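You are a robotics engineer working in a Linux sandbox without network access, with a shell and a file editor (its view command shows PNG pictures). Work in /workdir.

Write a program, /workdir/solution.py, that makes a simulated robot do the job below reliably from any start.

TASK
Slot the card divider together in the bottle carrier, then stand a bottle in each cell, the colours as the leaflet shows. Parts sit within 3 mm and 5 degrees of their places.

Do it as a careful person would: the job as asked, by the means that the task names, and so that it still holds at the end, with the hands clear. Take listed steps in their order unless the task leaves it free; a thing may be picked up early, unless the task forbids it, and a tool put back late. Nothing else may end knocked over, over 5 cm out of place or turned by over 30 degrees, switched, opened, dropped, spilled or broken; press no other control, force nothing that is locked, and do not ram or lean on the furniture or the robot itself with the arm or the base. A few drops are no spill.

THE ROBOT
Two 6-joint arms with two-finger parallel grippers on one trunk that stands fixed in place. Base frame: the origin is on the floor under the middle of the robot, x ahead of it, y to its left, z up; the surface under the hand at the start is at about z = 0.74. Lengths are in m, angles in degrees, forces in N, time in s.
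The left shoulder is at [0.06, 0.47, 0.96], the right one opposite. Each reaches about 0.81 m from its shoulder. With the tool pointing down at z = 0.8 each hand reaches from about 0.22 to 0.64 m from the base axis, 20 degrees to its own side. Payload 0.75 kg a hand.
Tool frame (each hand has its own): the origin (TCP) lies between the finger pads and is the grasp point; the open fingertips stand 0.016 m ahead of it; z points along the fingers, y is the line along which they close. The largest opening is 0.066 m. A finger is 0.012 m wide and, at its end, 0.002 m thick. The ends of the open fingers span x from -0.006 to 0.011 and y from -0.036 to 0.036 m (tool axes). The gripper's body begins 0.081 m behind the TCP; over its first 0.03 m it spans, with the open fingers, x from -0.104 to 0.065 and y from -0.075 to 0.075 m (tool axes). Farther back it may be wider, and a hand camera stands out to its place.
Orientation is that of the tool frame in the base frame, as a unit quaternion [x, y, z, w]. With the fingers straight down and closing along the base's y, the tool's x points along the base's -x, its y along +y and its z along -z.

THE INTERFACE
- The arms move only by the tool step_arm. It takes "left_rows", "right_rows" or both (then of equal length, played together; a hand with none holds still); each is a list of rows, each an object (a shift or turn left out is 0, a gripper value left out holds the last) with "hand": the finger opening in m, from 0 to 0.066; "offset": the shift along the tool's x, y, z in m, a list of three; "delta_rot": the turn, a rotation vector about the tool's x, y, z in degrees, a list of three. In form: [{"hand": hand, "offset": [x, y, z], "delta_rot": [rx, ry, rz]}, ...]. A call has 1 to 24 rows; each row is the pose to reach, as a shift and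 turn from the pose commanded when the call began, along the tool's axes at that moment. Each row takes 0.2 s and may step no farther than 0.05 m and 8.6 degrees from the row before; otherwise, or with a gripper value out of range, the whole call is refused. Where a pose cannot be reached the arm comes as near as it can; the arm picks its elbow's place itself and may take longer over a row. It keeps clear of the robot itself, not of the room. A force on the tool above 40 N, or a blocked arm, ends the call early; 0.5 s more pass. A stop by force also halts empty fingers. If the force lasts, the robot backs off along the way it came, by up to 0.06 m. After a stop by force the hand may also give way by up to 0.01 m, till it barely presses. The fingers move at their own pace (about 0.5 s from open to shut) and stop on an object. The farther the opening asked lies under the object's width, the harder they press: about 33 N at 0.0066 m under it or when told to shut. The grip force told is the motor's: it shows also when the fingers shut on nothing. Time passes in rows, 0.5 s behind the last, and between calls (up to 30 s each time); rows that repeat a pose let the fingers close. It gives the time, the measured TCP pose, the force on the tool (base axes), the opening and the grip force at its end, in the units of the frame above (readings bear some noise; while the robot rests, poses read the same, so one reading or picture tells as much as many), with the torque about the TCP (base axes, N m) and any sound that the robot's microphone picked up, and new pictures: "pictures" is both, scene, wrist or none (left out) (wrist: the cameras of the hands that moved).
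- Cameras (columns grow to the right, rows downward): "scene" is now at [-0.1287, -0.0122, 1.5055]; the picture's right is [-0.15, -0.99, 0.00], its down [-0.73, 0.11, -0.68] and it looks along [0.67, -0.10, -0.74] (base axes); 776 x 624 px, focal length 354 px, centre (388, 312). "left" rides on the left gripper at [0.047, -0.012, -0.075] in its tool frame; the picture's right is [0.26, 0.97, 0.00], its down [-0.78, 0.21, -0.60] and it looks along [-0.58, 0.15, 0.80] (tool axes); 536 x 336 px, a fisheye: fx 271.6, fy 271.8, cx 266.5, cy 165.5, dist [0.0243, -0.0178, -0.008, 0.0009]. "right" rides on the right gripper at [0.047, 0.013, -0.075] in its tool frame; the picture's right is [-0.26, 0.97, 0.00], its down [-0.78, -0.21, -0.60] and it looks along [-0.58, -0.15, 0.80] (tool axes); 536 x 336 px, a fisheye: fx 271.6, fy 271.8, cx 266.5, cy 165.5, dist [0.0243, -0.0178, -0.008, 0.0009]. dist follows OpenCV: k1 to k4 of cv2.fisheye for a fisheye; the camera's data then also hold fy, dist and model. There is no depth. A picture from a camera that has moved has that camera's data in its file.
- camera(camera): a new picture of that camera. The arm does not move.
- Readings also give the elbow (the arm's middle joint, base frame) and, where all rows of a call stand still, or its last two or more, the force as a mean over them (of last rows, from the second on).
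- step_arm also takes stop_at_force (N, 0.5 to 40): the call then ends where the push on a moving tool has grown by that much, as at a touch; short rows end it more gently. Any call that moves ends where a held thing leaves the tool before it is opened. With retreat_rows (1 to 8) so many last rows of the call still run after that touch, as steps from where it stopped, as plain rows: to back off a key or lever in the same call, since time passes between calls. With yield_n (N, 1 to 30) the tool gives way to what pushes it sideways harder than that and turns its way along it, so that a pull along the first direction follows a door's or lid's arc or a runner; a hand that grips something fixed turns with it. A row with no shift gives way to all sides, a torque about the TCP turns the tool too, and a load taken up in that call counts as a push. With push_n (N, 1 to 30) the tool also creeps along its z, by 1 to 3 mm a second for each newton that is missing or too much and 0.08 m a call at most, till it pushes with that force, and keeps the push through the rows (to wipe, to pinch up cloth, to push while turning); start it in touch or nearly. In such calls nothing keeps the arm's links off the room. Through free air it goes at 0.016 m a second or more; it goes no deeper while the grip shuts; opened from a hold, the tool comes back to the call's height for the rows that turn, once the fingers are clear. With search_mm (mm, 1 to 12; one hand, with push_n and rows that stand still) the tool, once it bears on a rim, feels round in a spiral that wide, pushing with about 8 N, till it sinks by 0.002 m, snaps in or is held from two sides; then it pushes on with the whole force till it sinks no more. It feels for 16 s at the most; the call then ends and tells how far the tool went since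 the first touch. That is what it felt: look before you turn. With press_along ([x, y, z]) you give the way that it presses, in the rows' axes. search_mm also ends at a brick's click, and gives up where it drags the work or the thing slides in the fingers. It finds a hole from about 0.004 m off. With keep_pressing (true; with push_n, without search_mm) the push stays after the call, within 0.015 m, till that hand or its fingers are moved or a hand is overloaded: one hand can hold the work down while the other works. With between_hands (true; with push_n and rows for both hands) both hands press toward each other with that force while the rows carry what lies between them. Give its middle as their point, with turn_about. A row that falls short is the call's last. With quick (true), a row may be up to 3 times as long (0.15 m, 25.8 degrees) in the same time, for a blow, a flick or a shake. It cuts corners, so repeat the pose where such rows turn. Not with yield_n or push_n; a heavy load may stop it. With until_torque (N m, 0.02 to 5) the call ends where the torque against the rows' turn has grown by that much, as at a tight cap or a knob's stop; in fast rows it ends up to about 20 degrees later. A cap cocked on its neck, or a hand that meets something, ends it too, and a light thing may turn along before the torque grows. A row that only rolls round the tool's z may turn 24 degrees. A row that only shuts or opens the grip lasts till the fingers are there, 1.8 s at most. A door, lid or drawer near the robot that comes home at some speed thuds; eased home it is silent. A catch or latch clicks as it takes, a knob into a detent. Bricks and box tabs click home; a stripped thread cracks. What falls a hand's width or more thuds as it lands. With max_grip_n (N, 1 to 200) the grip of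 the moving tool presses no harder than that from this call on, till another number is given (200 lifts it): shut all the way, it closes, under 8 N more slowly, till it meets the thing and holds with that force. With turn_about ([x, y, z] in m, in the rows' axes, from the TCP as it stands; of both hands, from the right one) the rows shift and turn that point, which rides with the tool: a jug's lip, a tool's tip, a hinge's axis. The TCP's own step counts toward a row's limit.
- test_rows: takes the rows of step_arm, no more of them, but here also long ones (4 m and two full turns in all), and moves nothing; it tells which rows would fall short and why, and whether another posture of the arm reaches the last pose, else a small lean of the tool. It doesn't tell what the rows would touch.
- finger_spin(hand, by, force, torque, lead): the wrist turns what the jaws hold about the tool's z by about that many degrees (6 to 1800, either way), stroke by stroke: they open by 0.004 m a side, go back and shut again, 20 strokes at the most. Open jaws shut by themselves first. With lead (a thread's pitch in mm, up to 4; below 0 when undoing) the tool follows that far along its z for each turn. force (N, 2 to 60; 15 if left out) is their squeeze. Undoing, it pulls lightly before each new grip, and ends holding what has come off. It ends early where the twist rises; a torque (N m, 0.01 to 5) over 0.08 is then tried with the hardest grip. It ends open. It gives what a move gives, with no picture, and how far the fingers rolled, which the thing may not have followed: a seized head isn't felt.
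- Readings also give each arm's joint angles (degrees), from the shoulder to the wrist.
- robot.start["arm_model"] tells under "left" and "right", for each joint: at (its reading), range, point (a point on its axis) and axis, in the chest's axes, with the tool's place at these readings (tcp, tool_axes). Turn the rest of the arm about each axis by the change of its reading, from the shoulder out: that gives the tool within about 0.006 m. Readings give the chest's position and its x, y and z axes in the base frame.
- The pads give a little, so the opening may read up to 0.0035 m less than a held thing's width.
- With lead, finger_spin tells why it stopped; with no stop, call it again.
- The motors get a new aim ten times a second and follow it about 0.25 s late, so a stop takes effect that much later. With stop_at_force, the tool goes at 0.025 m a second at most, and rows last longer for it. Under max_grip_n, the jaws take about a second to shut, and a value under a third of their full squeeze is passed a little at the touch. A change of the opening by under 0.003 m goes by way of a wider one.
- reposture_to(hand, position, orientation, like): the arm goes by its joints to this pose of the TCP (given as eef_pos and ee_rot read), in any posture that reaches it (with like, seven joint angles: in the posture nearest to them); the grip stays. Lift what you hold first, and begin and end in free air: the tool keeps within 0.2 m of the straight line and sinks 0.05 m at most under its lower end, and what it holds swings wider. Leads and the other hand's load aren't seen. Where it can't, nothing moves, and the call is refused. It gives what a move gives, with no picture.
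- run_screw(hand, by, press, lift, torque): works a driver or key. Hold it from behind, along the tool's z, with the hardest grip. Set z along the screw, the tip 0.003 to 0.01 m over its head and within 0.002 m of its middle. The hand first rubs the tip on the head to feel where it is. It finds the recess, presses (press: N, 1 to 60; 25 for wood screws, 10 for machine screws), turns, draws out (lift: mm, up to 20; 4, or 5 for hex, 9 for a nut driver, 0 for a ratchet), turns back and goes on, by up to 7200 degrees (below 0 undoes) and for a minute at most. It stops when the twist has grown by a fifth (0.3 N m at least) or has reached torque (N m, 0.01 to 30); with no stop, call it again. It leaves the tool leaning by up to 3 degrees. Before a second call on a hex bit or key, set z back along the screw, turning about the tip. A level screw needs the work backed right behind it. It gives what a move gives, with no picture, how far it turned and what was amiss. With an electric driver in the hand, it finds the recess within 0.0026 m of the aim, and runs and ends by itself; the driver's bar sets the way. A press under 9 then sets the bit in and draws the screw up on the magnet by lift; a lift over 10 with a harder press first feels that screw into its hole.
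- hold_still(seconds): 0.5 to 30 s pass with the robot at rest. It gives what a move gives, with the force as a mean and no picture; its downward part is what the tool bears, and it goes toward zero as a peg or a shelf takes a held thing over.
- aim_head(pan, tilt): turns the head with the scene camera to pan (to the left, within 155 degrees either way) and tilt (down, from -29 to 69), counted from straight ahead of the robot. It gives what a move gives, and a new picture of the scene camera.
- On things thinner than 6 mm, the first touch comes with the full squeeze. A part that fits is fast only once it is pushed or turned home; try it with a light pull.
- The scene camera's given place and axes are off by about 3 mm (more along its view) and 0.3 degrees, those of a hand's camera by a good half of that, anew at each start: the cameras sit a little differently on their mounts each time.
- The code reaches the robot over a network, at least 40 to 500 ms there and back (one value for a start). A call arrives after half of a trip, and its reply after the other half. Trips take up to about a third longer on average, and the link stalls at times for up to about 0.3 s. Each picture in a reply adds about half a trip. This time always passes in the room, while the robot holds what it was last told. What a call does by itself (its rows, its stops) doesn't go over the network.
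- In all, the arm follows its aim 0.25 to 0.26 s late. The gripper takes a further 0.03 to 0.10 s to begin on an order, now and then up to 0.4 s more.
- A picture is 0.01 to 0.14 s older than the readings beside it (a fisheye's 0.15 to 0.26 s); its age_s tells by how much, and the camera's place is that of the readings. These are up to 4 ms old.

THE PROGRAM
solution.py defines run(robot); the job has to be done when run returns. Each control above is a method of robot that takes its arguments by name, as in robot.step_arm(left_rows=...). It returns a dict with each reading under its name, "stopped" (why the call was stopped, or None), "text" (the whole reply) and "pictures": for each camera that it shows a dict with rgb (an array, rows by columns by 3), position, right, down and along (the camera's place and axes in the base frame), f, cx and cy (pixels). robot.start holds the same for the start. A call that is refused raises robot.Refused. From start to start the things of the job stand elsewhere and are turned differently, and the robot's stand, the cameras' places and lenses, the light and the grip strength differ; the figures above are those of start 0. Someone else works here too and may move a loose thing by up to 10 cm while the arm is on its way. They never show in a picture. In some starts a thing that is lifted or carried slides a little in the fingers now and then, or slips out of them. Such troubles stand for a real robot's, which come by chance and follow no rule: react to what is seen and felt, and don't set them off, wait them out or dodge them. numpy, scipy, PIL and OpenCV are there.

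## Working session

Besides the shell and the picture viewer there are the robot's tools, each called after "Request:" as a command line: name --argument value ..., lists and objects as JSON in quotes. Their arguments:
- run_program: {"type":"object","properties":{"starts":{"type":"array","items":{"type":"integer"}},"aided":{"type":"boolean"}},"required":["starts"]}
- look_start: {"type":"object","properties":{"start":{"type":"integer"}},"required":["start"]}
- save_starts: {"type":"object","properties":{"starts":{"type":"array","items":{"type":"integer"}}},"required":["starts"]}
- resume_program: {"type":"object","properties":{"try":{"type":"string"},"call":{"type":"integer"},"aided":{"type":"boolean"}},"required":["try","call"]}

Start 0 reads:
t: 0.0
left_eef_pos: [0.3283, 0.1312, 1.0063]
left_ee_rot: [0.002, 1.0, 0.009, -0.007]
left_wrist_force: [-0.4, -0.1, 0.2]
left_torque: [0.02, 0.04, 0.02]
left_gripper_width: 0.0659
left_grasp_force: 0.1
left_joint angles: [51.6, 15.5, 0.0, 79.7, 0.1, 86.1, 51.4]
left_elbow: [0.1461, 0.3618, 1.2328]
right_eef_pos: [0.3683, -0.1969, 0.9924]
right_ee_rot: [-0.002, 1.0, -0.007, -0.007]
right_wrist_force: [0.5, -0.6, 0.1]
right_torque: [0.0, 0.02, -0.02]
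right_gripper_width: 0.0659
right_grasp_force: 0.0
right_joint angles: [41.6, 11.9, 0.0, 87.5, 0.0, 81.7, 41.3]
right_elbow: [0.1509, -0.3909, 1.2398]
chest position: [0.0002, 0.0001, 0.9601]
chest axes: [[1.0, -0.0002, 0.0], [0.0002, 1.0, 0.0], [0.0, 0.0, 1.0]]
head pan, tilt: [-8.8, 47.5]
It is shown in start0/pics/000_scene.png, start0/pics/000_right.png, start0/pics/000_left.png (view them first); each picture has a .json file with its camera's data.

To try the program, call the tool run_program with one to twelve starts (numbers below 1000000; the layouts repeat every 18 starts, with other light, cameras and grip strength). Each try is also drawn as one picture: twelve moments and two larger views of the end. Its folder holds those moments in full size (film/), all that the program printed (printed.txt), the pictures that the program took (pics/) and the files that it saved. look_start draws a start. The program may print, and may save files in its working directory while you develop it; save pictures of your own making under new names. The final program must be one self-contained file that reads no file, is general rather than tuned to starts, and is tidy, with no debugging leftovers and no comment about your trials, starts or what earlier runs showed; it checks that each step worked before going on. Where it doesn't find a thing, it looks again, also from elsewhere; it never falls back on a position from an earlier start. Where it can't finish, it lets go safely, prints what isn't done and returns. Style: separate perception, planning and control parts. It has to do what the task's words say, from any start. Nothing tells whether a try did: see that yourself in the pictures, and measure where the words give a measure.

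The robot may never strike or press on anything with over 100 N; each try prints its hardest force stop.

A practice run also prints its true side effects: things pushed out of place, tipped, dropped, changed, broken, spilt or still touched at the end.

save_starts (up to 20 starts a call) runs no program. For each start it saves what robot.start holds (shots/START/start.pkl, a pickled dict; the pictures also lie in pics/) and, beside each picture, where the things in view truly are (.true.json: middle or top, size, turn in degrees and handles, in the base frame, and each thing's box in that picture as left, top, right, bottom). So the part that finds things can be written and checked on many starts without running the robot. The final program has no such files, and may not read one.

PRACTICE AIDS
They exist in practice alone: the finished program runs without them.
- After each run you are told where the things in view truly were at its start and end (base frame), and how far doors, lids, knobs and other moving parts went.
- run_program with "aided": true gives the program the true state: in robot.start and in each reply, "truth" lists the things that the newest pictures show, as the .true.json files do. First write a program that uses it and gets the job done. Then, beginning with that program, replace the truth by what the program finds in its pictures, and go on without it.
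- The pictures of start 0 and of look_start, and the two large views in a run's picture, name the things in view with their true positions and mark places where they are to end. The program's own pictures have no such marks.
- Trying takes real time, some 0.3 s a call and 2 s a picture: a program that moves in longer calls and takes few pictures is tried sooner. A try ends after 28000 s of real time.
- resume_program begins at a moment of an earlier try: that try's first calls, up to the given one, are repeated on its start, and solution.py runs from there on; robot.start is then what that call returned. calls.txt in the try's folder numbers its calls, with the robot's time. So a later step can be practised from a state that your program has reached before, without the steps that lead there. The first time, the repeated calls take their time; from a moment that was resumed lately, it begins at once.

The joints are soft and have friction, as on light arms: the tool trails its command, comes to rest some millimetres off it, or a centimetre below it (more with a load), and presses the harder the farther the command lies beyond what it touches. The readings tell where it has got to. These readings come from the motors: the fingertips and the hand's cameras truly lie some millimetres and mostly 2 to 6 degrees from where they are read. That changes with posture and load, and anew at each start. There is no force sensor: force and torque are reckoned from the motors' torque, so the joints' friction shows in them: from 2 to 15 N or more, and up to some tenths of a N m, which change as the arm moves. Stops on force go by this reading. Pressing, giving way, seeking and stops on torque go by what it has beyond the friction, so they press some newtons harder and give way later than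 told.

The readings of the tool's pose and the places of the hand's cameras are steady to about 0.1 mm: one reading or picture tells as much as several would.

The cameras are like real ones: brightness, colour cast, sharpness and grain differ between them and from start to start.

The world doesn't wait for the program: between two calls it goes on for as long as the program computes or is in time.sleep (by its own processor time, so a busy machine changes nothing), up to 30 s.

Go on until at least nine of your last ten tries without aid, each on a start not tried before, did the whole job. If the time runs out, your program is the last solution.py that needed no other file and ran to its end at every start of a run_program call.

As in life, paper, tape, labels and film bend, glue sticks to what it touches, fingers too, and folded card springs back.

```bash
cd /workdir; ls -laR . | head -50; cat start0/pics/*.json; nproc; free -g; python3 -V
```

```text
.:
total 16
drwxr-xr-x  4 agent agent 4096 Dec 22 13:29 .
drwxr-xr-x 22 root  root  4096 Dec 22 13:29 ..
drwxr-xr-x  2 agent agent 4096 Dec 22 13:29 pics
drwxr-xr-x  3 agent agent 4096 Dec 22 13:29 start0

./pics:
total 8
drwxr-xr-x 2 agent agent 4096 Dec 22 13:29 .
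drwxr-xr-x 4 agent agent 4096 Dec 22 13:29 ..

./start0:
total 12
drwxr-xr-x 3 agent agent 4096 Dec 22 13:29 .
drwxr-xr-x 4 agent agent 4096 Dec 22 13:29 ..
drwxr-xr-x 2 agent agent 4096 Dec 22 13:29 pics

./start0/pics:
total 1232
drwxr-xr-x 2 agent agent   4096 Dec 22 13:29 .
drwxr-xr-x 3 agent agent   4096 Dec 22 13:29 ..
-rw-r--r-- 1 agent agent    271 Jan  1  1970 000_left.json
-rw-r--r-- 1 agent agent 248532 Jan  1  1970 000_left.png
-rw-r--r-- 1 agent agent    274 Jan  1  1970 000_right.json
-rw-r--r-- 1 agent agent 252113 Jan  1  1970 000_right.png
-rw-r--r-- 1 agent agent    201 Jan  1  1970 000_scene.json
-rw-r--r-- 1 agent agent 733882 Jan  1  1970 000_scene.png
{"position": [0.2825, 0.1182, 1.0823], "right": [-0.2532, 0.9672, 0.0201], "down": [0.7846, 0.193, 0.5892], "along": [0.566, 0.165, -0.8077], "f": 271.6, "cx": 266.5, "cy": 165.5, "fy": 271.8, "dist": [0.0243, -0.0178, -0.008, 0.0009], "model": "fisheye", "age_s": 0.216}{"position": [0.3225, -0.1837, 1.068], "right": [0.2524, 0.9675, -0.017], "down": [0.7848, -0.1944, 0.5885], "along": [0.566, -0.1618, -0.8083], "f": 271.6, "cx": 266.5, "cy": 165.5, "fy": 271.8, "dist": [0.0243, -0.0178, -0.008, 0.0009], "model": "fisheye", "age_s": 0.207}{"position": [-0.1287, -0.0122, 1.5055], "right": [-0.1538, -0.9881, 0.0], "down": [-0.7285, 0.1134, -0.6756], "along": [0.6675, -0.1039, -0.7373], "f": 353.6, "cx": 388.0, "cy": 312.0, "age_s": 0.022}2
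               total        used        free      shared  buff/cache   available
Mem:               3           0           3           0           0           3
Swap:              0           0           0
Python 3.13.15
```

View /workdir/start0/pics/000_scene.png

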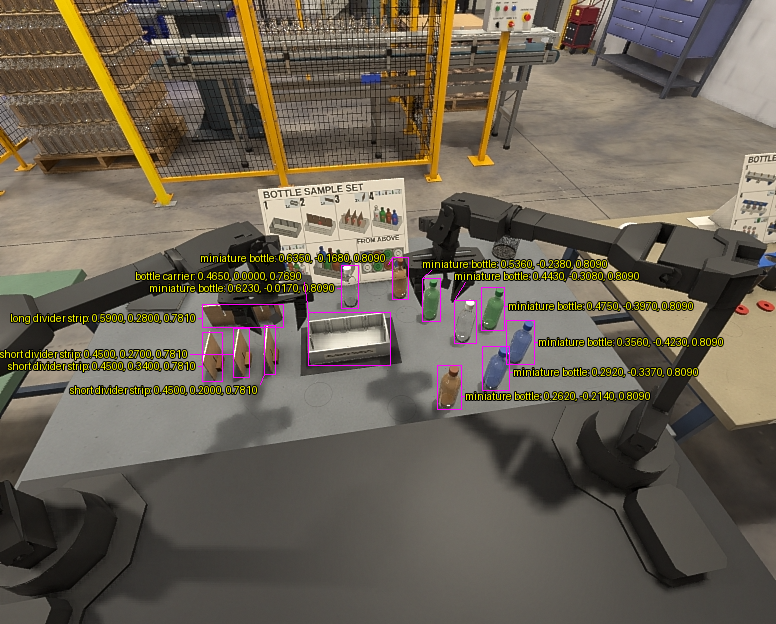

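View /workdir/start0/pics/000_right.png

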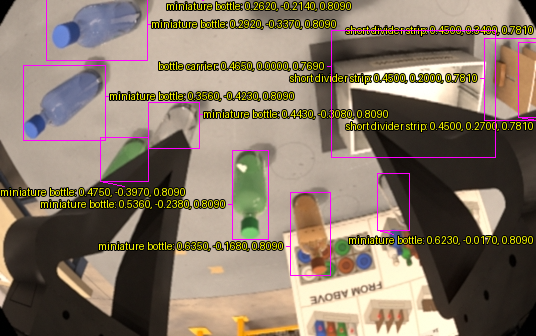

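View /workdir/start0/pics/000_left.png

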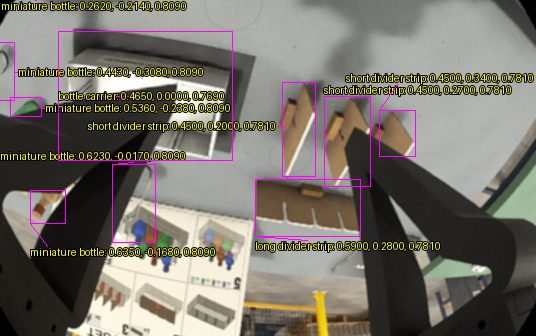

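Request:
save_starts --starts '[0,1,2,3,4,5,6,7,8,9,10,11,12,13,14,15,16,17]'

```text
shots/0: start.pkl, pics/000_scene.true.json, pics/000_right.true.json, pics/000_left.true.json
shots/1: start.pkl, pics/000_scene.true.json, pics/000_right.true.json, pics/000_left.true.json
shots/2: start.pkl, pics/000_scene.true.json, pics/000_right.true.json, pics/000_left.true.json
shots/3: start.pkl, pics/000_scene.true.json, pics/000_right.true.json, pics/000_left.true.json
shots/4: start.pkl, pics/000_scene.true.json, pics/000_right.true.json, pics/000_left.true.json
shots/5: start.pkl, pics/000_scene.true.json, pics/000_right.true.json, pics/000_left.true.json
shots/6: start.pkl, pics/000_scene.true.json, pics/000_right.true.json, pics/000_left.true.json
shots/7: start.pkl, pics/000_scene.true.json, pics/000_right.true.json, pics/000_left.true.json
shots/8: start.pkl, pics/000_scene.true.json, pics/000_right.true.json, pics/000_left.true.json
shots/9: start.pkl, pics/000_scene.true.json, pics/000_right.true.json, pics/000_left.true.json
shots/10: start.pkl, pics/000_scene.true.json, pics/000_right.true.json, pics/000_left.true.json
shots/11: start.pkl, pics/000_scene.true.json, pics/000_right.true.json, pics/000_left.true.json
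shots/12: start.pkl, pics/000_scene.true.json, pics/000_right.true.json, pics/000_left.true.json
shots/13: start.pkl, pics/000_scene.true.json, pics/000_right.true.json, pics/000_left.true.json
shots/14: start.pkl, pics/000_scene.true.json, pics/000_right.true.json, pics/000_left.true.json
shots/15: start.pkl, pics/000_scene.true.json, pics/000_right.true.json, pics/000_left.true.json
shots/16: start.pkl, pics/000_scene.true.json, pics/000_right.true.json, pics/000_left.true.json
shots/17: start.pkl, pics/000_scene.true.json, pics/000_right.true.json, pics/000_left.true.json
```

```bash
cd /workdir; ls -R shots/0; cat shots/0/pics/000_scene.true.json; python3 -c "
import pickle
d=pickle.load(open('shots/0/start.pkl','rb'))
for k,v in d.items():
    if k!='pictures': print(k,':',v)
for k,v in d['pictures'].items():
    print(k,{a:(b if a!='rgb' else b.shape) for a,b in v.items()})
"; python3 -c "import cv2,scipy,numpy;print(cv2.__version__,scipy.__version__,numpy.__version__)"; pip list 2>/dev/null
```

```text
shots/0:
pics
start.pkl

shots/0/pics:
000_left.json
000_left.png
000_left.true.json
000_right.json
000_right.png
000_right.true.json
000_scene.json
000_scene.png
000_scene.true.json
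{"time_s": 0.0, "things": [{"name": "long divider strip", "centre": [0.59, 0.28, 0.781], "size": [0.196, 0.003, 0.082], "yaw": -90.0, "tilt": 0, "foot_top_z": [0.74, 0.822], "box": [202, 304, 283, 327]}, {"name": "short divider strip", "centre": [0.45, 0.2, 0.781], "size": [0.096, 0.003, 0.082], "yaw": 0.0, "tilt": 0, "foot_top_z": [0.74, 0.822], "box": [264, 325, 275, 374]}, {"name": "short divider strip", "centre": [0.45, 0.27, 0.781], "size": [0.096, 0.003, 0.082], "yaw": 0.0, "tilt": 0, "foot_top_z": [0.74, 0.822], "box": [233, 328, 249, 377]}, {"name": "short divider strip", "centre": [0.45, 0.34, 0.781], "size": [0.096, 0.003, 0.082], "yaw": 0.0, "tilt": 0, "foot_top_z": [0.74, 0.822], "box": [202, 332, 222, 381]}, {"name": "miniature bottle", "centre": [0.623, -0.017, 0.809], "size": [0.044, 0.044, 0.138], "yaw": 0.0, "tilt": 0, "foot_top_z": [0.74, 0.878], "box": [341, 265, 358, 308]}, {"name": "miniature bottle", "centre": [0.443, -0.308, 0.809], "size": [0.044, 0.044, 0.138], "yaw": -84.0, "tilt": 0, "foot_top_z": [0.74, 0.878], "box": [454, 300, 476, 343]}, {"name": "miniature bottle", "centre": [0.475, -0.397, 0.809], "size": [0.044, 0.044, 0.138], "yaw": -82.0, "tilt": 0, "foot_top_z": [0.74, 0.878], "box": [481, 287, 504, 330]}, {"name": "miniature bottle", "centre": [0.536, -0.238, 0.809], "size": [0.044, 0.044, 0.138], "yaw": -70.0, "tilt": 0, "foot_top_z": [0.74, 0.878], "box": [422, 278, 440, 321]}, {"name": "miniature bottle", "centre": [0.635, -0.168, 0.809], "size": [0.044, 0.044, 0.138], "yaw": 117.0, "tilt": 0, "foot_top_z": [0.74, 0.878], "box": [392, 257, 408, 299]}, {"name": "miniature bottle", "centre": [0.262, -0.214, 0.809], "size": [0.044, 0.044, 0.138], "yaw": 23.0, "tilt": 0, "foot_top_z": [0.74, 0.878], "box": [437, 365, 461, 409]}, {"name":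 "miniature bottle", "centre": [0.356, -0.423, 0.809], "size": [0.044, 0.044, 0.138], "yaw": -129.0, "tilt": 0, "foot_top_z": [0.74, 0.878], "box": [506, 320, 534, 364]}, {"name": "miniature bottle", "centre": [0.292, -0.337, 0.809], "size": [0.044, 0.044, 0.138], "yaw": 124.0, "tilt": 0, "foot_top_z": [0.74, 0.878], "box": [482, 346, 509, 390]}, {"name": "bottle carrier", "centre": [0.465, 0.0, 0.769], "size": [0.205, 0.105, 0.055], "yaw": -90.0, "tilt": 0, "foot_top_z": [0.742, 0.797], "box": [308, 312, 390, 365]}]}stopped : None
text : t: 0.0
left_eef_pos: [0.3283, 0.1312, 1.0063]
left_ee_rot: [0.002, 1.0, 0.009, -0.007]
left_wrist_force: [-0.4, -0.1, 0.2]
left_torque: [0.02, 0.04, 0.02]
left_gripper_width: 0.0659
left_grasp_force: 0.1
left_joint angles: [51.6, 15.5, 0.0, 79.7, 0.1, 86.1, 51.4]
left_elbow: [0.1461, 0.3618, 1.2328]
right_eef_pos: [0.3683, -0.1969, 0.9924]
right_ee_rot: [-0.002, 1.0, -0.007, -0.007]
right_wrist_force: [0.5, -0.6, 0.1]
right_torque: [0.0, 0.02, -0.02]
right_gripper_width: 0.0659
right_grasp_force: 0.0
right_joint angles: [41.6, 11.9, 0.0, 87.5, 0.0, 81.7, 41.3]
right_elbow: [0.1509, -0.3909, 1.2398]
chest position: [0.0002, 0.0001, 0.9601]
chest axes: [[1.0, -0.0002, 0.0], [0.0002, 1.0, 0.0], [0.0, 0.0, 1.0]]
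head pan, tilt: [-8.8, 47.5]
t : 0.0
left_eef_pos : [0.3283, 0.1312, 1.0063]
left_ee_rot : [0.002, 1.0, 0.009, -0.007]
left_wrist_force : [-0.4, -0.1, 0.2]
left_torque : [0.02, 0.04, 0.02]
left_gripper_width : 0.0659
left_grasp_force : 0.1
left_joint angles : [51.6, 15.5, 0.0, 79.7, 0.1, 86.1, 51.4]
left_elbow : [0.1461, 0.3618, 1.2328]
right_eef_pos : [0.3683, -0.1969, 0.9924]
right_ee_rot : [-0.002, 1.0, -0.007, -0.007]
right_wrist_force : [0.5, -0.6, 0.1]
right_torque : [0.0, 0.02, -0.02]
right_gripper_width : 0.0659
right_grasp_force : 0.0
right_joint angles : [41.6, 11.9, 0.0, 87.5, 0.0, 81.7, 41.3]
right_elbow : [0.1509, -0.3909, 1.2398]
chest position : [0.0002, 0.0001, 0.9601]
chest axes : [[1.0, -0.0002, 0.0], [0.0002, 1.0, 0.0], [0.0, 0.0, 1.0]]
head pan, tilt : [-8.8, 47.5]
arm_model : {'left': {'at': [51.58, 15.53, 0.0, 79.73, 0.07, 86.05, 51.36], 'range': [[-175.0, 175.0], [-104.0, 70.0], [0.0, 0.0], [2.0, 178.0], [-175.0, 175.0], [-105.0, 126.0], [-175.0, 175.0]], 'point': [[0.06, 0.47, -0.048], [0.06, 0.47, 0.0], [0.06, 0.47, 0.0], [0.1456, 0.3621, 0.2731], [0.2693, 0.2061, 0.2548], [0.3312, 0.1281, 0.2456], [0.3296, 0.1299, 0.1409]], 'axis': [[0.0, 0.0, -1.0], [0.7835, 0.6214, 0.0], [0.0, 0.0, 0.0], [0.7835, 0.6214, 0.0], [-0.6188, 0.7802, 0.0916], [0.7834, 0.6215, -0.0012], [0.015, -0.0171, 0.9997]], 'slides': [False, False, False, False, False, False, False], 'tcp': [0.3283, 0.1315, 0.046], 'tool_axes': [[-0.9999, 0.0028, 0.0143], [0.0031, 0.9999, 0.017], [-0.0142, 0.0171, -0.9998]]}, 'right': {'at': [41.58, 11.92, 0.0, 87.53, -0.02, 81.73, 41.33], 'range': [[-175.0, 175.0], [-104.0, 70.0], [0.0, 0.0], [2.0, 178.0], [-175.0, 175.0], [-105.0, 126.0], [-175.0, 175.0]], 'point': [[0.06, -0.47, -0.0481], [0.06, -0.47, 0.0], [0.06, -0.47, 0.0], [0.1499, -0.3902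, 0.2812], [0.2975, -0.2593, 0.2484], [0.3713, -0.1938, 0.232], [0.3697, -0.1953, 0.1273]], 'axis': [[0.0, 0.0, 1.0], [-0.6637, 0.748, 0.0], [0.0, 0.0, 0.0], [-0.6637, 0.748, 0.0], [0.7378, 0.6547, -0.1642], [-0.6638, 0.7479, -0.0004], [-0.0152, -0.014, -0.9998]], 'slides': [False, False, False, False, False, False, False], 'tcp': [0.3683, -0.1966, 0.0323], 'tool_axes': [[-0.9999, -0.0036, 0.0145], [-0.0038, 0.9999, -0.0139], [-0.0144, -0.014, -0.9998]]}}
scene {'position': array([-0.1287, -0.0122,  1.5055]), 'right': array([-0.1538, -0.9881,  0.    ]), 'down': array([-0.7285,  0.1134, -0.6756]), 'along': array([ 0.6675, -0.1039, -0.7373]), 'f': 353.6, 'cx': 388.0, 'cy': 312.0, 'age_s': 0.022, 'rgb': (624, 776, 3)}
right {'position': array([ 0.3225, -0.1837,  1.068 ]), 'right': array([ 0.2524,  0.9675, -0.017 ]), 'down': array([ 0.7848, -0.1944,  0.5885]), 'along': array([ 0.566 , -0.1618, -0.8083]), 'f': 271.6, 'cx': 266.5, 'cy': 165.5, 'fy': 271.8, 'dist': array([ 0.0243, -0.0178, -0.008 ,  0.0009]), 'model': 'fisheye', 'age_s': 0.207, 'rgb': (336, 536, 3)}
left {'position': array([0.2825, 0.1182, 1.0823]), 'right': array([-0.2532,  0.9672,  0.0201]), 'down': array([0.7846, 0.193 , 0.5892]), 'along': array([ 0.566 ,  0.165 , -0.8077]), 'f': 271.6, 'cx': 266.5, 'cy': 165.5, 'fy': 271.8, 'dist': array([ 0.0243, -0.0178, -0.008 ,  0.0009]), 'model': 'fisheye', 'age_s': 0.216, 'rgb': (336, 536, 3)}
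4.12.0 1.16.1 2.3.5
```

View /workdir/shots/0/pics/000_scene.png

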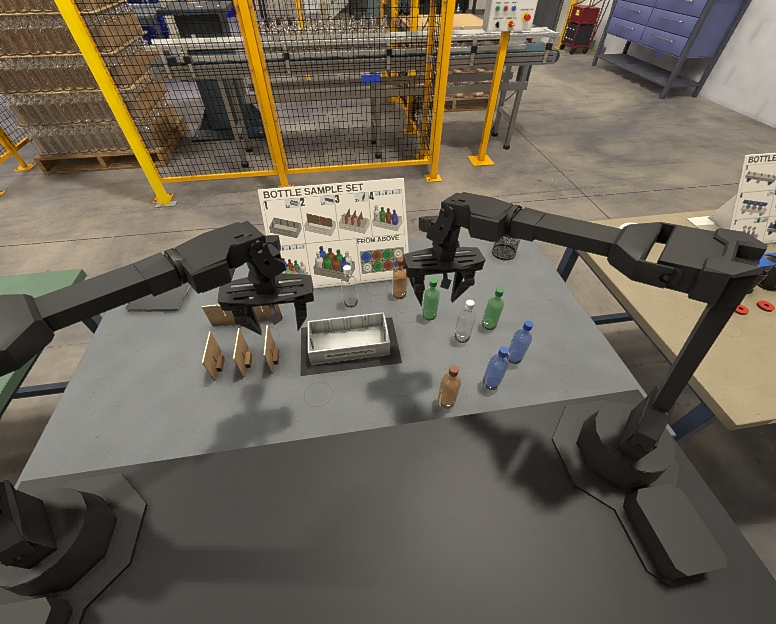

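```bash
cd /workdir; mkdir -p dev; cat > dev/mont.py <<'E'
import cv2,numpy as np,json,pickle
for g in range(3):
    ims=[]
    for s in range(g*6,g*6+6):
        im=cv2.imread(f'shots/{s}/pics/000_scene.png')[150:450,130:650]
        im=cv2.resize(im,None,fx=1.7,fy=1.7,interpolation=cv2.INTER_CUBIC)
        cv2.putText(im,str(s),(10,30),0,1,(0,0,255),2)
        ims.append(im)
    cv2.imwrite(f'dev/m{g}.png',np.vstack([np.hstack(ims[i:i+2]) for i in (0,2,4)]))
for s in range(18):
    d=pickle.load(open(f'shots/{s}/start.pkl','rb'))
    T=json.load(open(f'shots/{s}/pics/000_scene.true.json'))['things']
    print(s,d['head pan, tilt'],d['pictures']['scene']['position'],d['pictures']['scene']['f'],d['left_eef_pos'],d['right_eef_pos'],d['chest position'])
    for t in T:
        if 'mini' not in t['name']: print('   ',t['name'][:12],t['centre'],t['size'],t['yaw'],t['foot_top_z'])
    print('    b',[tuple(t['centre'][:2]) for t in T if 'mini' in t['name']], set(tuple(t['size']) for t in T if 'mini' in t['name']))
E
python3 dev/mont.py
```

```text
0 [-8.8, 47.5] [-0.1287 -0.0122  1.5055] 353.6 [0.3283, 0.1312, 1.0063] [0.3683, -0.1969, 0.9924] [0.0002, 0.0001, 0.9601]
    long divider [0.59, 0.28, 0.781] [0.196, 0.003, 0.082] -90.0 [0.74, 0.822]
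    short divide [0.45, 0.2, 0.781] [0.096, 0.003, 0.082] 0.0 [0.74, 0.822]
    short divide [0.45, 0.27, 0.781] [0.096, 0.003, 0.082] 0.0 [0.74, 0.822]
    short divide [0.45, 0.34, 0.781] [0.096, 0.003, 0.082] 0.0 [0.74, 0.822]
    bottle carri [0.465, 0.0, 0.769] [0.205, 0.105, 0.055] -90.0 [0.742, 0.797]
    b [(0.623, -0.017), (0.443, -0.308), (0.475, -0.397), (0.536, -0.238), (0.635, -0.168), (0.262, -0.214), (0.356, -0.423), (0.292, -0.337)] {(0.044, 0.044, 0.138)}
1 [-6.0, 41.2] [-0.1233 -0.0088  1.5145] 326.9 [0.319, 0.1545, 1.0547] [0.2756, -0.0895, 1.0574] [0.0, -0.0001, 0.9601]
    long divider [0.59, 0.28, 0.781] [0.196, 0.003, 0.082] -90.0 [0.74, 0.822]
    short divide [0.45, 0.2, 0.781] [0.096, 0.003, 0.082] 0.0 [0.74, 0.822]
    short divide [0.45, 0.27, 0.781] [0.096, 0.003, 0.082] 0.0 [0.74, 0.822]
    short divide [0.45, 0.34, 0.781] [0.096, 0.003, 0.082] 0.0 [0.74, 0.822]
    bottle carri [0.465, 0.0, 0.769] [0.205, 0.105, 0.055] -90.0 [0.742, 0.797]
    b [(0.588, -0.142), (0.33, -0.125), (0.419, -0.222), (0.596, -0.074), (0.384, -0.506), (0.4, -0.383), (0.54, -0.284), (0.498, -0.191)] {(0.044, 0.044, 0.138)}
2 [-13.8, 51.4] [-0.1335 -0.018   1.5003] 378.6 [0.3332, 0.1195, 1.0244] [0.2607, -0.1261, 1.0696] [0.0001, -0.0, 0.9601]
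    long divider [0.64, 0.23, 0.781] [0.196, 0.003, 0.082] -90.0 [0.74, 0.822]
    short divide [0.5, 0.15, 0.781] [0.096, 0.003, 0.082] 0.0 [0.74, 0.822]
    short divide [0.5, 0.22, 0.781] [0.096, 0.003, 0.082] 0.0 [0.74, 0.822]
    short divide [0.5, 0.29, 0.781] [0.096, 0.003, 0.082] 0.0 [0.74, 0.822]
    bottle carri [0.515, -0.05, 0.769] [0.205, 0.105, 0.055] -90.0 [0.742, 0.797]
    b [(0.307, -0.08), (0.31, -0.488), (0.445, -0.258), (0.255, -0.311), (0.383, -0.018), (0.566, -0.45), (0.521, -0.55), (0.655, 0.011)] {(0.044, 0.044, 0.138)}
3 [-3.1, 52.0] [-0.132  -0.004   1.4995] 325.8 [0.3402, 0.0949, 1.0247] [0.3514, -0.2253, 1.009] [0.0001, 0.0001, 0.9599]
    long divider [0.59, 0.28, 0.781] [0.196, 0.003, 0.082] -90.0 [0.74, 0.822]
    short divide [0.45, 0.2, 0.781] [0.096, 0.003, 0.082] 0.0 [0.74, 0.822]
    short divide [0.45, 0.27, 0.781] [0.096, 0.003, 0.082] 0.0 [0.74, 0.822]
    short divide [0.45, 0.34, 0.781] [0.096, 0.003, 0.082] 0.0 [0.74, 0.822]
    bottle carri [0.465, 0.0, 0.769] [0.205, 0.105, 0.055] -90.0 [0.742, 0.797]
    b [(0.281, 0.02), (0.455, -0.331), (0.49, -0.503), (0.56, -0.439), (0.283, -0.373), (0.546, -0.342), (0.582, -0.206), (0.359, -0.199)] {(0.044, 0.044, 0.138)}
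4 [-6.5, 46.3] [-0.1272 -0.0091  1.5072] 298.4 [0.3212, 0.1489, 1.0179] [0.3311, -0.1224, 1.0379] [0.0, -0.0001, 0.96]
    long divider [0.59, 0.28, 0.781] [0.196, 0.003, 0.082] -90.0 [0.74, 0.822]
    short divide [0.45, 0.2, 0.781] [0.096, 0.003, 0.082] 0.0 [0.74, 0.822]
    short divide [0.45, 0.27, 0.781] [0.096, 0.003, 0.082] 0.0 [0.74, 0.822]
    short divide [0.45, 0.34, 0.781] [0.096, 0.003, 0.082] 0.0 [0.74, 0.822]
    bottle carri [0.465, 0.0, 0.769] [0.205, 0.105, 0.055] -90.0 [0.742, 0.797]
    b [(0.299, -0.018), (0.313, -0.328), (0.435, -0.36), (0.426, -0.251), (0.212, -0.419), (0.512, -0.224), (0.591, -0.222), (0.601, -0.087)] {(0.044, 0.044, 0.138)}
5 [-10.8, 55.7] [-0.1369 -0.0133  1.4947] 317.1 [0.3604, 0.2115, 1.0016] [0.3355, -0.1078, 1.0057] [0.0001, -0.0, 0.9599]
    long divider [0.69, 0.33, 0.781] [0.196, 0.003, 0.082] -90.0 [0.74, 0.822]
    short divide [0.55, 0.25, 0.781] [0.096, 0.003, 0.082] 0.0 [0.74, 0.822]
    short divide [0.55, 0.32, 0.781] [0.096, 0.003, 0.082] 0.0 [0.74, 0.822]
    short divide [0.55, 0.39, 0.781] [0.096, 0.003, 0.082] 0.0 [0.74, 0.822]
    bottle carri [0.565, 0.05, 0.769] [0.205, 0.105, 0.055] -90.0 [0.742, 0.797]
    b [(0.42, -0.082), (0.716, -0.059), (0.618, -0.307), (0.471, -0.24), (0.526, -0.149), (0.392, -0.191), (0.481, -0.422), (0.794, -0.309)] {(0.044, 0.044, 0.138)}
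6 [-2.3, 46.3] [-0.1268 -0.0032  1.5072] 373.0 [0.3345, 0.1141, 1.0034] [0.3228, -0.7169, 0.9527] [-0.0, 0.0001, 0.9601]
    long divider [0.69, 0.28, 0.781] [0.196, 0.003, 0.082] -90.0 [0.74, 0.822]
    short divide [0.55, 0.2, 0.781] [0.096, 0.003, 0.082] 0.0 [0.74, 0.822]
    short divide [0.55, 0.27, 0.781] [0.096, 0.003, 0.082] 0.0 [0.74, 0.822]
    short divide [0.55, 0.34, 0.781] [0.096, 0.003, 0.082] 0.0 [0.74, 0.822]
    bottle carri [0.565, 0.0, 0.769] [0.205, 0.105, 0.055] -90.0 [0.742, 0.797]
    b [(0.556, -0.206), (0.616, -0.328), (0.671, -0.222), (0.436, -0.442), (0.511, -0.284), (0.615, -0.418), (0.4, -0.188), (0.485, 0.152)] {(0.044, 0.044, 0.138)}
7 [-13.3, 52.2] [-0.1341 -0.0172  1.4993] 350.1 [0.3455, 0.0724, 1.0208] [0.3025, -0.1835, 1.0745] [-0.0001, 0.0001, 0.9601]
    long divider [0.64, 0.23, 0.781] [0.196, 0.003, 0.082] -90.0 [0.74, 0.822]
    short divide [0.5, 0.15, 0.781] [0.096, 0.003, 0.082] 0.0 [0.74, 0.822]
    short divide [0.5, 0.22, 0.781] [0.096, 0.003, 0.082] 0.0 [0.74, 0.822]
    short divide [0.5, 0.29, 0.781] [0.096, 0.003, 0.082] 0.0 [0.74, 0.822]
    bottle carri [0.515, -0.05, 0.769] [0.205, 0.105, 0.055] -90.0 [0.742, 0.797]
    b [(0.249, -0.348), (0.572, -0.562), (0.324, -0.54), (0.626, -0.171), (0.391, -0.132), (0.595, -0.369), (0.448, -0.258), (0.305, -0.227)] {(0.044, 0.044, 0.138)}
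8 [-1.8, 54.1] [-0.134  -0.0023  1.4968] 395.3 [0.3511, 0.032, 0.9933] [0.3548, -0.326, 1.0256] [0.0001, -0.0, 0.9601]
    long divider [0.59, 0.18, 0.781] [0.196, 0.003, 0.082] -90.0 [0.74, 0.822]
    short divide [0.45, 0.1, 0.781] [0.096, 0.003, 0.082] 0.0 [0.74, 0.822]
    short divide [0.45, 0.17, 0.781] [0.096, 0.003, 0.082] 0.0 [0.74, 0.822]
    short divide [0.45, 0.24, 0.781] [0.096, 0.003, 0.082] 0.0 [0.74, 0.822]
    bottle carri [0.465, -0.1, 0.769] [0.205, 0.105, 0.055] -90.0 [0.742, 0.797]
    b [(0.285, -0.098), (0.357, -0.344), (0.553, -0.518), (0.587, -0.322), (0.591, -0.238), (0.462, -0.426), (0.713, -0.407), (0.354, 0.022)] {(0.044, 0.044, 0.138)}
9 [7.9, 50.3] [-0.131   0.0105  1.5017] 309.4 [0.3898, 0.2408, 1.0058] [0.4223, -0.7615, 0.9479] [0.0001, -0.0, 0.9602]
    long divider [0.59, 0.38, 0.781] [0.196, 0.003, 0.082] -90.0 [0.74, 0.822]
    short divide [0.45, 0.3, 0.781] [0.096, 0.003, 0.082] 0.0 [0.74, 0.822]
    short divide [0.45, 0.37, 0.781] [0.096, 0.003, 0.082] 0.0 [0.74, 0.822]
    short divide [0.45, 0.44, 0.781] [0.096, 0.003, 0.082] 0.0 [0.74, 0.822]
    bottle carri [0.465, 0.1, 0.769] [0.205, 0.105, 0.055] -90.0 [0.742, 0.797]
    gripper bell [0.498, -1.046, 0.775] [0.055, 0.055, 0.07] -90.0 [0.74, 0.81]
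    buffer ring [0.415, -1.046, 0.744] [0.04, 0.038, 0.008] -90.0 [0.74, 0.748]
    gripper bell [0.498, -1.132, 0.775] [0.055, 0.055, 0.07] -90.0 [0.74, 0.81]
    b [(0.243, -0.149), (0.332, 0.09), (0.711, -0.323), (0.59, -0.088), (0.543, -0.153), (0.498, -0.399), (0.234, -0.062), (0.682, -0.142)] {(0.044, 0.044, 0.138)}
10 [-10.1, 54.0] [-0.135  -0.0128  1.4969] 321.3 [0.3458, 0.0712, 1.0128] [0.3411, -0.2415, 1.0587] [0.0001, 0.0001, 0.9599]
    long divider [0.64, 0.23, 0.781] [0.196, 0.003, 0.082] -90.0 [0.74, 0.822]
    short divide [0.5, 0.15, 0.781] [0.096, 0.003, 0.082] 0.0 [0.74, 0.822]
    short divide [0.5, 0.22, 0.781] [0.096, 0.003, 0.082] 0.0 [0.74, 0.822]
    short divide [0.5, 0.29, 0.781] [0.096, 0.003, 0.082] 0.0 [0.74, 0.822]
    bottle carri [0.515, -0.05, 0.769] [0.205, 0.105, 0.055] -90.0 [0.742, 0.797]
    b [(0.549, -0.342), (0.638, -0.557), (0.397, -0.512), (0.642, -0.232), (0.686, -0.109), (0.508, -0.427), (0.382, -0.351), (0.426, -0.208)] {(0.044, 0.044, 0.138)}
11 [-13.3, 54.6] [-0.1364 -0.0167  1.4961] 365.8 [0.3336, 0.1158, 0.9874] [0.3162, -0.159, 1.0306] [-0.0, 0.0001, 0.9599]
    long divider [0.59, 0.23, 0.781] [0.196, 0.003, 0.082] -90.0 [0.74, 0.822]
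    short divide [0.45, 0.15, 0.781] [0.096, 0.003, 0.082] 0.0 [0.74, 0.822]
    short divide [0.45, 0.22, 0.781] [0.096, 0.003, 0.082] 0.0 [0.74, 0.822]
    short divide [0.45, 0.29, 0.781] [0.096, 0.003, 0.082] 0.0 [0.74, 0.822]
    bottle carri [0.465, -0.05, 0.769] [0.205, 0.105, 0.055] -90.0 [0.742, 0.797]
    b [(0.625, -0.108), (0.538, -0.373), (0.292, -0.325), (0.402, -0.296), (0.628, -0.335), (0.476, -0.507), (0.294, -0.13), (0.28, -0.023)] {(0.044, 0.044, 0.138)}
12 [-11.5, 49.0] [-0.1307 -0.0155  1.5034] 400.2 [0.345, 0.0716, 0.9859] [0.3407, -0.2432, 1.031] [0.0003, 0.0002, 0.96]
    long divider [0.59, 0.18, 0.781] [0.196, 0.003, 0.082] -90.0 [0.74, 0.822]
    short divide [0.45, 0.1, 0.781] [0.096, 0.003, 0.082] 0.0 [0.74, 0.822]
    short divide [0.45, 0.17, 0.781] [0.096, 0.003, 0.082] 0.0 [0.74, 0.822]
    short divide [0.45, 0.24, 0.781] [0.096, 0.003, 0.082] 0.0 [0.74, 0.822]
    bottle carri [0.465, -0.1, 0.769] [0.205, 0.105, 0.055] -90.0 [0.742, 0.797]
    b [(0.318, -0.138), (0.469, -0.487), (0.332, -0.494), (0.421, -0.262), (0.453, -0.374), (0.596, -0.232), (0.601, -0.402), (0.607, -0.038)] {(0.044, 0.044, 0.138)}
13 [-3.7, 43.2] [-0.1245 -0.0052  1.5116] 315.7 [0.3743, 0.1856, 1.0046] [0.3466, -0.6892, 0.9614] [-0.0, -0.0001, 0.96]
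    long divider [0.64, 0.38, 0.781] [0.196, 0.003, 0.082] -90.0 [0.74, 0.822]
    short divide [0.5, 0.3, 0.781] [0.096, 0.003, 0.082] 0.0 [0.74, 0.822]
    short divide [0.5, 0.37, 0.781] [0.096, 0.003, 0.082] 0.0 [0.74, 0.822]
    short divide [0.5, 0.44, 0.781] [0.096, 0.003, 0.082] 0.0 [0.74, 0.822]
    bottle carri [0.515, 0.1, 0.769] [0.205, 0.105, 0.055] -90.0 [0.742, 0.797]
    buffer ring [0.465, -1.046, 0.744] [0.04, 0.038, 0.008] -90.0 [0.74, 0.748]
    b [(0.415, 0.101), (0.753, -0.214), (0.467, -0.29), (0.613, -0.043), (0.534, -0.143), (0.464, -0.377), (0.7, -0.385), (0.292, -0.185)] {(0.044, 0.044, 0.138)}
14 [8.8, 58.6] [-0.1387  0.0106  1.4898] 325.1 [0.3665, 0.4163, 0.9966] [0.2864, 0.015, 0.9607] [-0.0, -0.0, 0.96]
    long divider [0.59, 0.38, 0.781] [0.196, 0.003, 0.082] -90.0 [0.74, 0.822]
    short divide [0.45, 0.3, 0.781] [0.096, 0.003, 0.082] 0.0 [0.74, 0.822]
    short divide [0.45, 0.37, 0.781] [0.096, 0.003, 0.082] 0.0 [0.74, 0.822]
    short divide [0.45, 0.44, 0.781] [0.096, 0.003, 0.082] 0.0 [0.74, 0.822]
    bottle carri [0.465, 0.1, 0.769] [0.205, 0.105, 0.055] -90.0 [0.742, 0.797]
    b [(0.337, -0.144), (0.451, -0.34), (0.306, 0.089), (0.519, -0.109), (0.597, 0.024), (0.246, -0.223), (0.684, -0.221), (0.583, -0.219)] {(0.044, 0.044, 0.138)}
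15 [-11.6, 39.8] [-0.1236 -0.0171  1.5166] 323.6 [0.3306, 0.1258, 1.044] [0.3385, -0.0981, 1.0303] [-0.0002, -0.0001, 0.9599]
    long divider [0.69, 0.28, 0.781] [0.196, 0.003, 0.082] -90.0 [0.74, 0.822]
    short divide [0.55, 0.2, 0.781] [0.096, 0.003, 0.082] 0.0 [0.74, 0.822]
    short divide [0.55, 0.27, 0.781] [0.096, 0.003, 0.082] 0.0 [0.74, 0.822]
    short divide [0.55, 0.34, 0.781] [0.096, 0.003, 0.082] 0.0 [0.74, 0.822]
    bottle carri [0.565, 0.0, 0.769] [0.205, 0.105, 0.055] -90.0 [0.742, 0.797]
    b [(0.624, -0.464), (0.635, -0.232), (0.354, -0.246), (0.363, -0.348), (0.699, -0.051), (0.534, -0.223), (0.362, -0.114), (0.735, 0.127)] {(0.044, 0.044, 0.138)}
16 [-9.6, 49.3] [-0.1305 -0.0129  1.503 ] 397.4 [0.3845, 0.1631, 0.9624] [0.3779, -0.1767, 0.9997] [-0.0001, 0.0001, 0.96]
    long divider [0.59, 0.28, 0.781] [0.196, 0.003, 0.082] -90.0 [0.74, 0.822]
    short divide [0.45, 0.2, 0.781] [0.096, 0.003, 0.082] 0.0 [0.74, 0.822]
    short divide [0.45, 0.27, 0.781] [0.096, 0.003, 0.082] 0.0 [0.74, 0.822]
    short divide [0.45, 0.34, 0.781] [0.096, 0.003, 0.082] 0.0 [0.74, 0.822]
    bottle carri [0.465, 0.0, 0.769] [0.205, 0.105, 0.055] -90.0 [0.742, 0.797]
    b [(0.577, 0.08), (0.545, -0.503), (0.452, -0.551), (0.642, -0.195), (0.56, -0.253), (0.383, -0.254), (0.237, -0.274), (0.624, -0.065)] {(0.044, 0.044, 0.138)}
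17 [-10.9, 45.9] [-0.1279 -0.0152  1.5077] 306.6 [0.3557, 0.22, 1.0452] [0.2802, -0.0691, 1.0815] [0.0001, 0.0, 0.9599]
    long divider [0.64, 0.28, 0.781] [0.196, 0.003, 0.082] -90.0 [0.74, 0.822]
    short divide [0.5, 0.2, 0.781] [0.096, 0.003, 0.082] 0.0 [0.74, 0.822]
    short divide [0.5, 0.27, 0.781] [0.096, 0.003, 0.082] 0.0 [0.74, 0.822]
    short divide [0.5, 0.34, 0.781] [0.096, 0.003, 0.082] 0.0 [0.74, 0.822]
    bottle carri [0.515, 0.0, 0.769] [0.205, 0.105, 0.055] -90.0 [0.742, 0.797]
    b [(0.649, -0.026), (0.624, -0.476), (0.357, -0.009), (0.496, -0.294), (0.598, -0.314), (0.546, -0.199), (0.341, -0.31), (0.647, 0.052)] {(0.044, 0.044, 0.138)}
```

View /workdir/dev/m0.png

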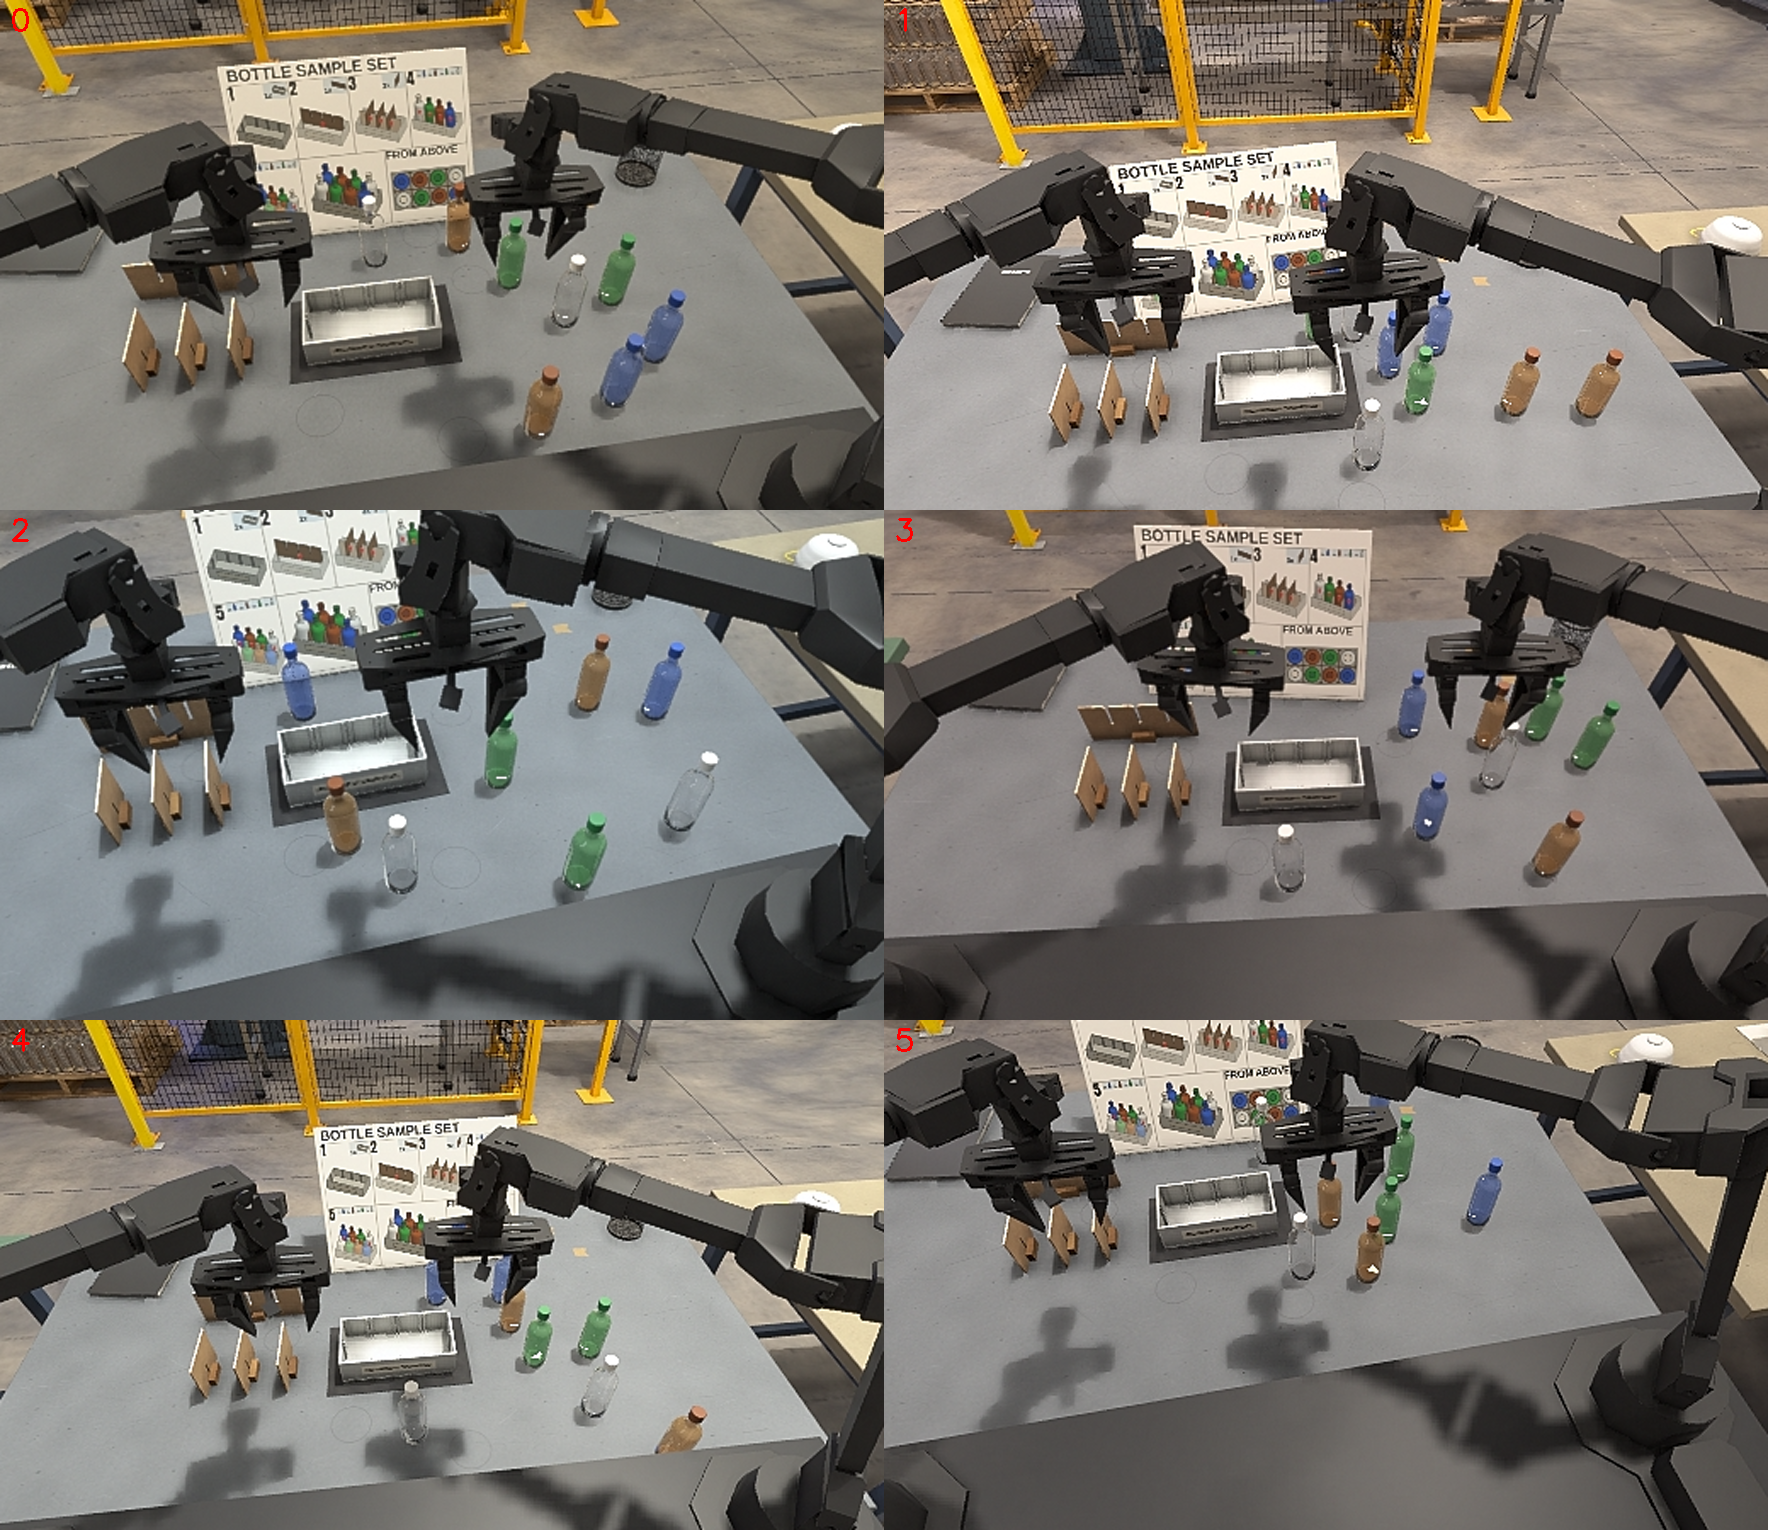

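```bash
cd /workdir; cat > solution.py <<'E'
import numpy as np, pickle
from scipy.spatial.transform import Rotation as Rot
DOWN=np.array([[-1,0,0],[0,1,0],[0,0,-1.]])
def rz(a): return Rot.from_euler('z',a,degrees=True).as_matrix()
def ry(a): return Rot.from_euler('y',a,degrees=True).as_matrix()
class Arm:
    def __init__(s,robot,side):
        s.r=robot;s.side=side
        s.p=np.array(robot.start[side+'_eef_pos']);s.R=Rot.from_quat(robot.start[side+'_ee_rot']).as_matrix()
    def go(s,p,R,hand=None,pictures='none',step=0.03,hold=2):
        p=np.array(p,float)
        while True:
            d=s.R.T@(p-s.p);rv=Rot.from_matrix(s.R.T@R).as_rotvec(degrees=True)
            n=int(max(1,np.ceil(np.linalg.norm(d)/step),np.ceil(np.linalg.norm(rv)/8)))
            m=min(n,24-hold)
            rows=[dict(offset=(d*i/n).tolist(),delta_rot=(rv*i/n).tolist()) for i in list(range(1,m+1))+[m]*hold]
            if hand is not None:
                for r in rows:r['hand']=hand
            o=s.r.step_arm(**{s.side+'_rows':rows},pictures=pictures if m==n else 'none')
            s.p=s.p+s.R@(d*m/n);s.R=s.R@Rot.from_rotvec(rv*m/n,degrees=True).as_matrix()
            if m==n:break
        pm=np.array(o[s.side+'_eef_pos']);Rm=Rot.from_quat(o[s.side+'_ee_rot']).as_matrix()
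        print(s.side,'cmd',s.p.round(4),'err',((pm-s.p)*1000).round(1),Rot.from_matrix(Rm@s.R.T).as_rotvec(degrees=True).round(2),o[s.side+'_wrist_force'],o['stopped'],o['t'])
        return o
def run(robot):
    L=Arm(robot,'left');R=Arm(robot,'right')
    log=[]
    o=R.go([0.3,-0.45,1.05],DOWN)
    print(o['text']); print(o.keys())
    log.append(L.go([0.44,0.0,0.93],DOWN,pictures='wrist'))
    print(log[-1]['text']);print(log[-1].get('truth'))
    log.append(L.go([0.44,0.0,0.86],DOWN,pictures='wrist'))
    log.append(L.go([0.465,0.03,0.84],rz(-90)@DOWN,pictures='both'))
    log.append(L.go([0.465,-0.04,0.83],rz(-90)@DOWN,pictures='wrist'))
    L.go([0.465,0.0,0.95],rz(-90)@DOWN)
    log.append(L.go([0.62,0.0,0.98],ry(-25)@DOWN,pictures='wrist'))
    log.append(L.go([0.66,0.1,0.98],ry(-35)@DOWN,pictures='wrist'))
    log.append(L.go([0.54,0.28,0.88],DOWN,pictures='wrist'))
    log.append(L.go([0.45,0.39,0.88],rz(-90)@DOWN,pictures='wrist'))
    log.append(L.go([0.45,0.27,0.88],DOWN,pictures='wrist'))
    log.append(L.go([0.45,0.27,0.88],DOWN,hand=0.0,hold=5,pictures='wrist'))
    log.append(L.go([0.3,0.5,1.05],DOWN,pictures='both'))
    print(robot.test_rows(left_rows=[dict(offset=[-0.6,0,0.1])]))
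    pickle.dump(log,open('log.pkl','wb'))
E
```

```text
(no output)
```

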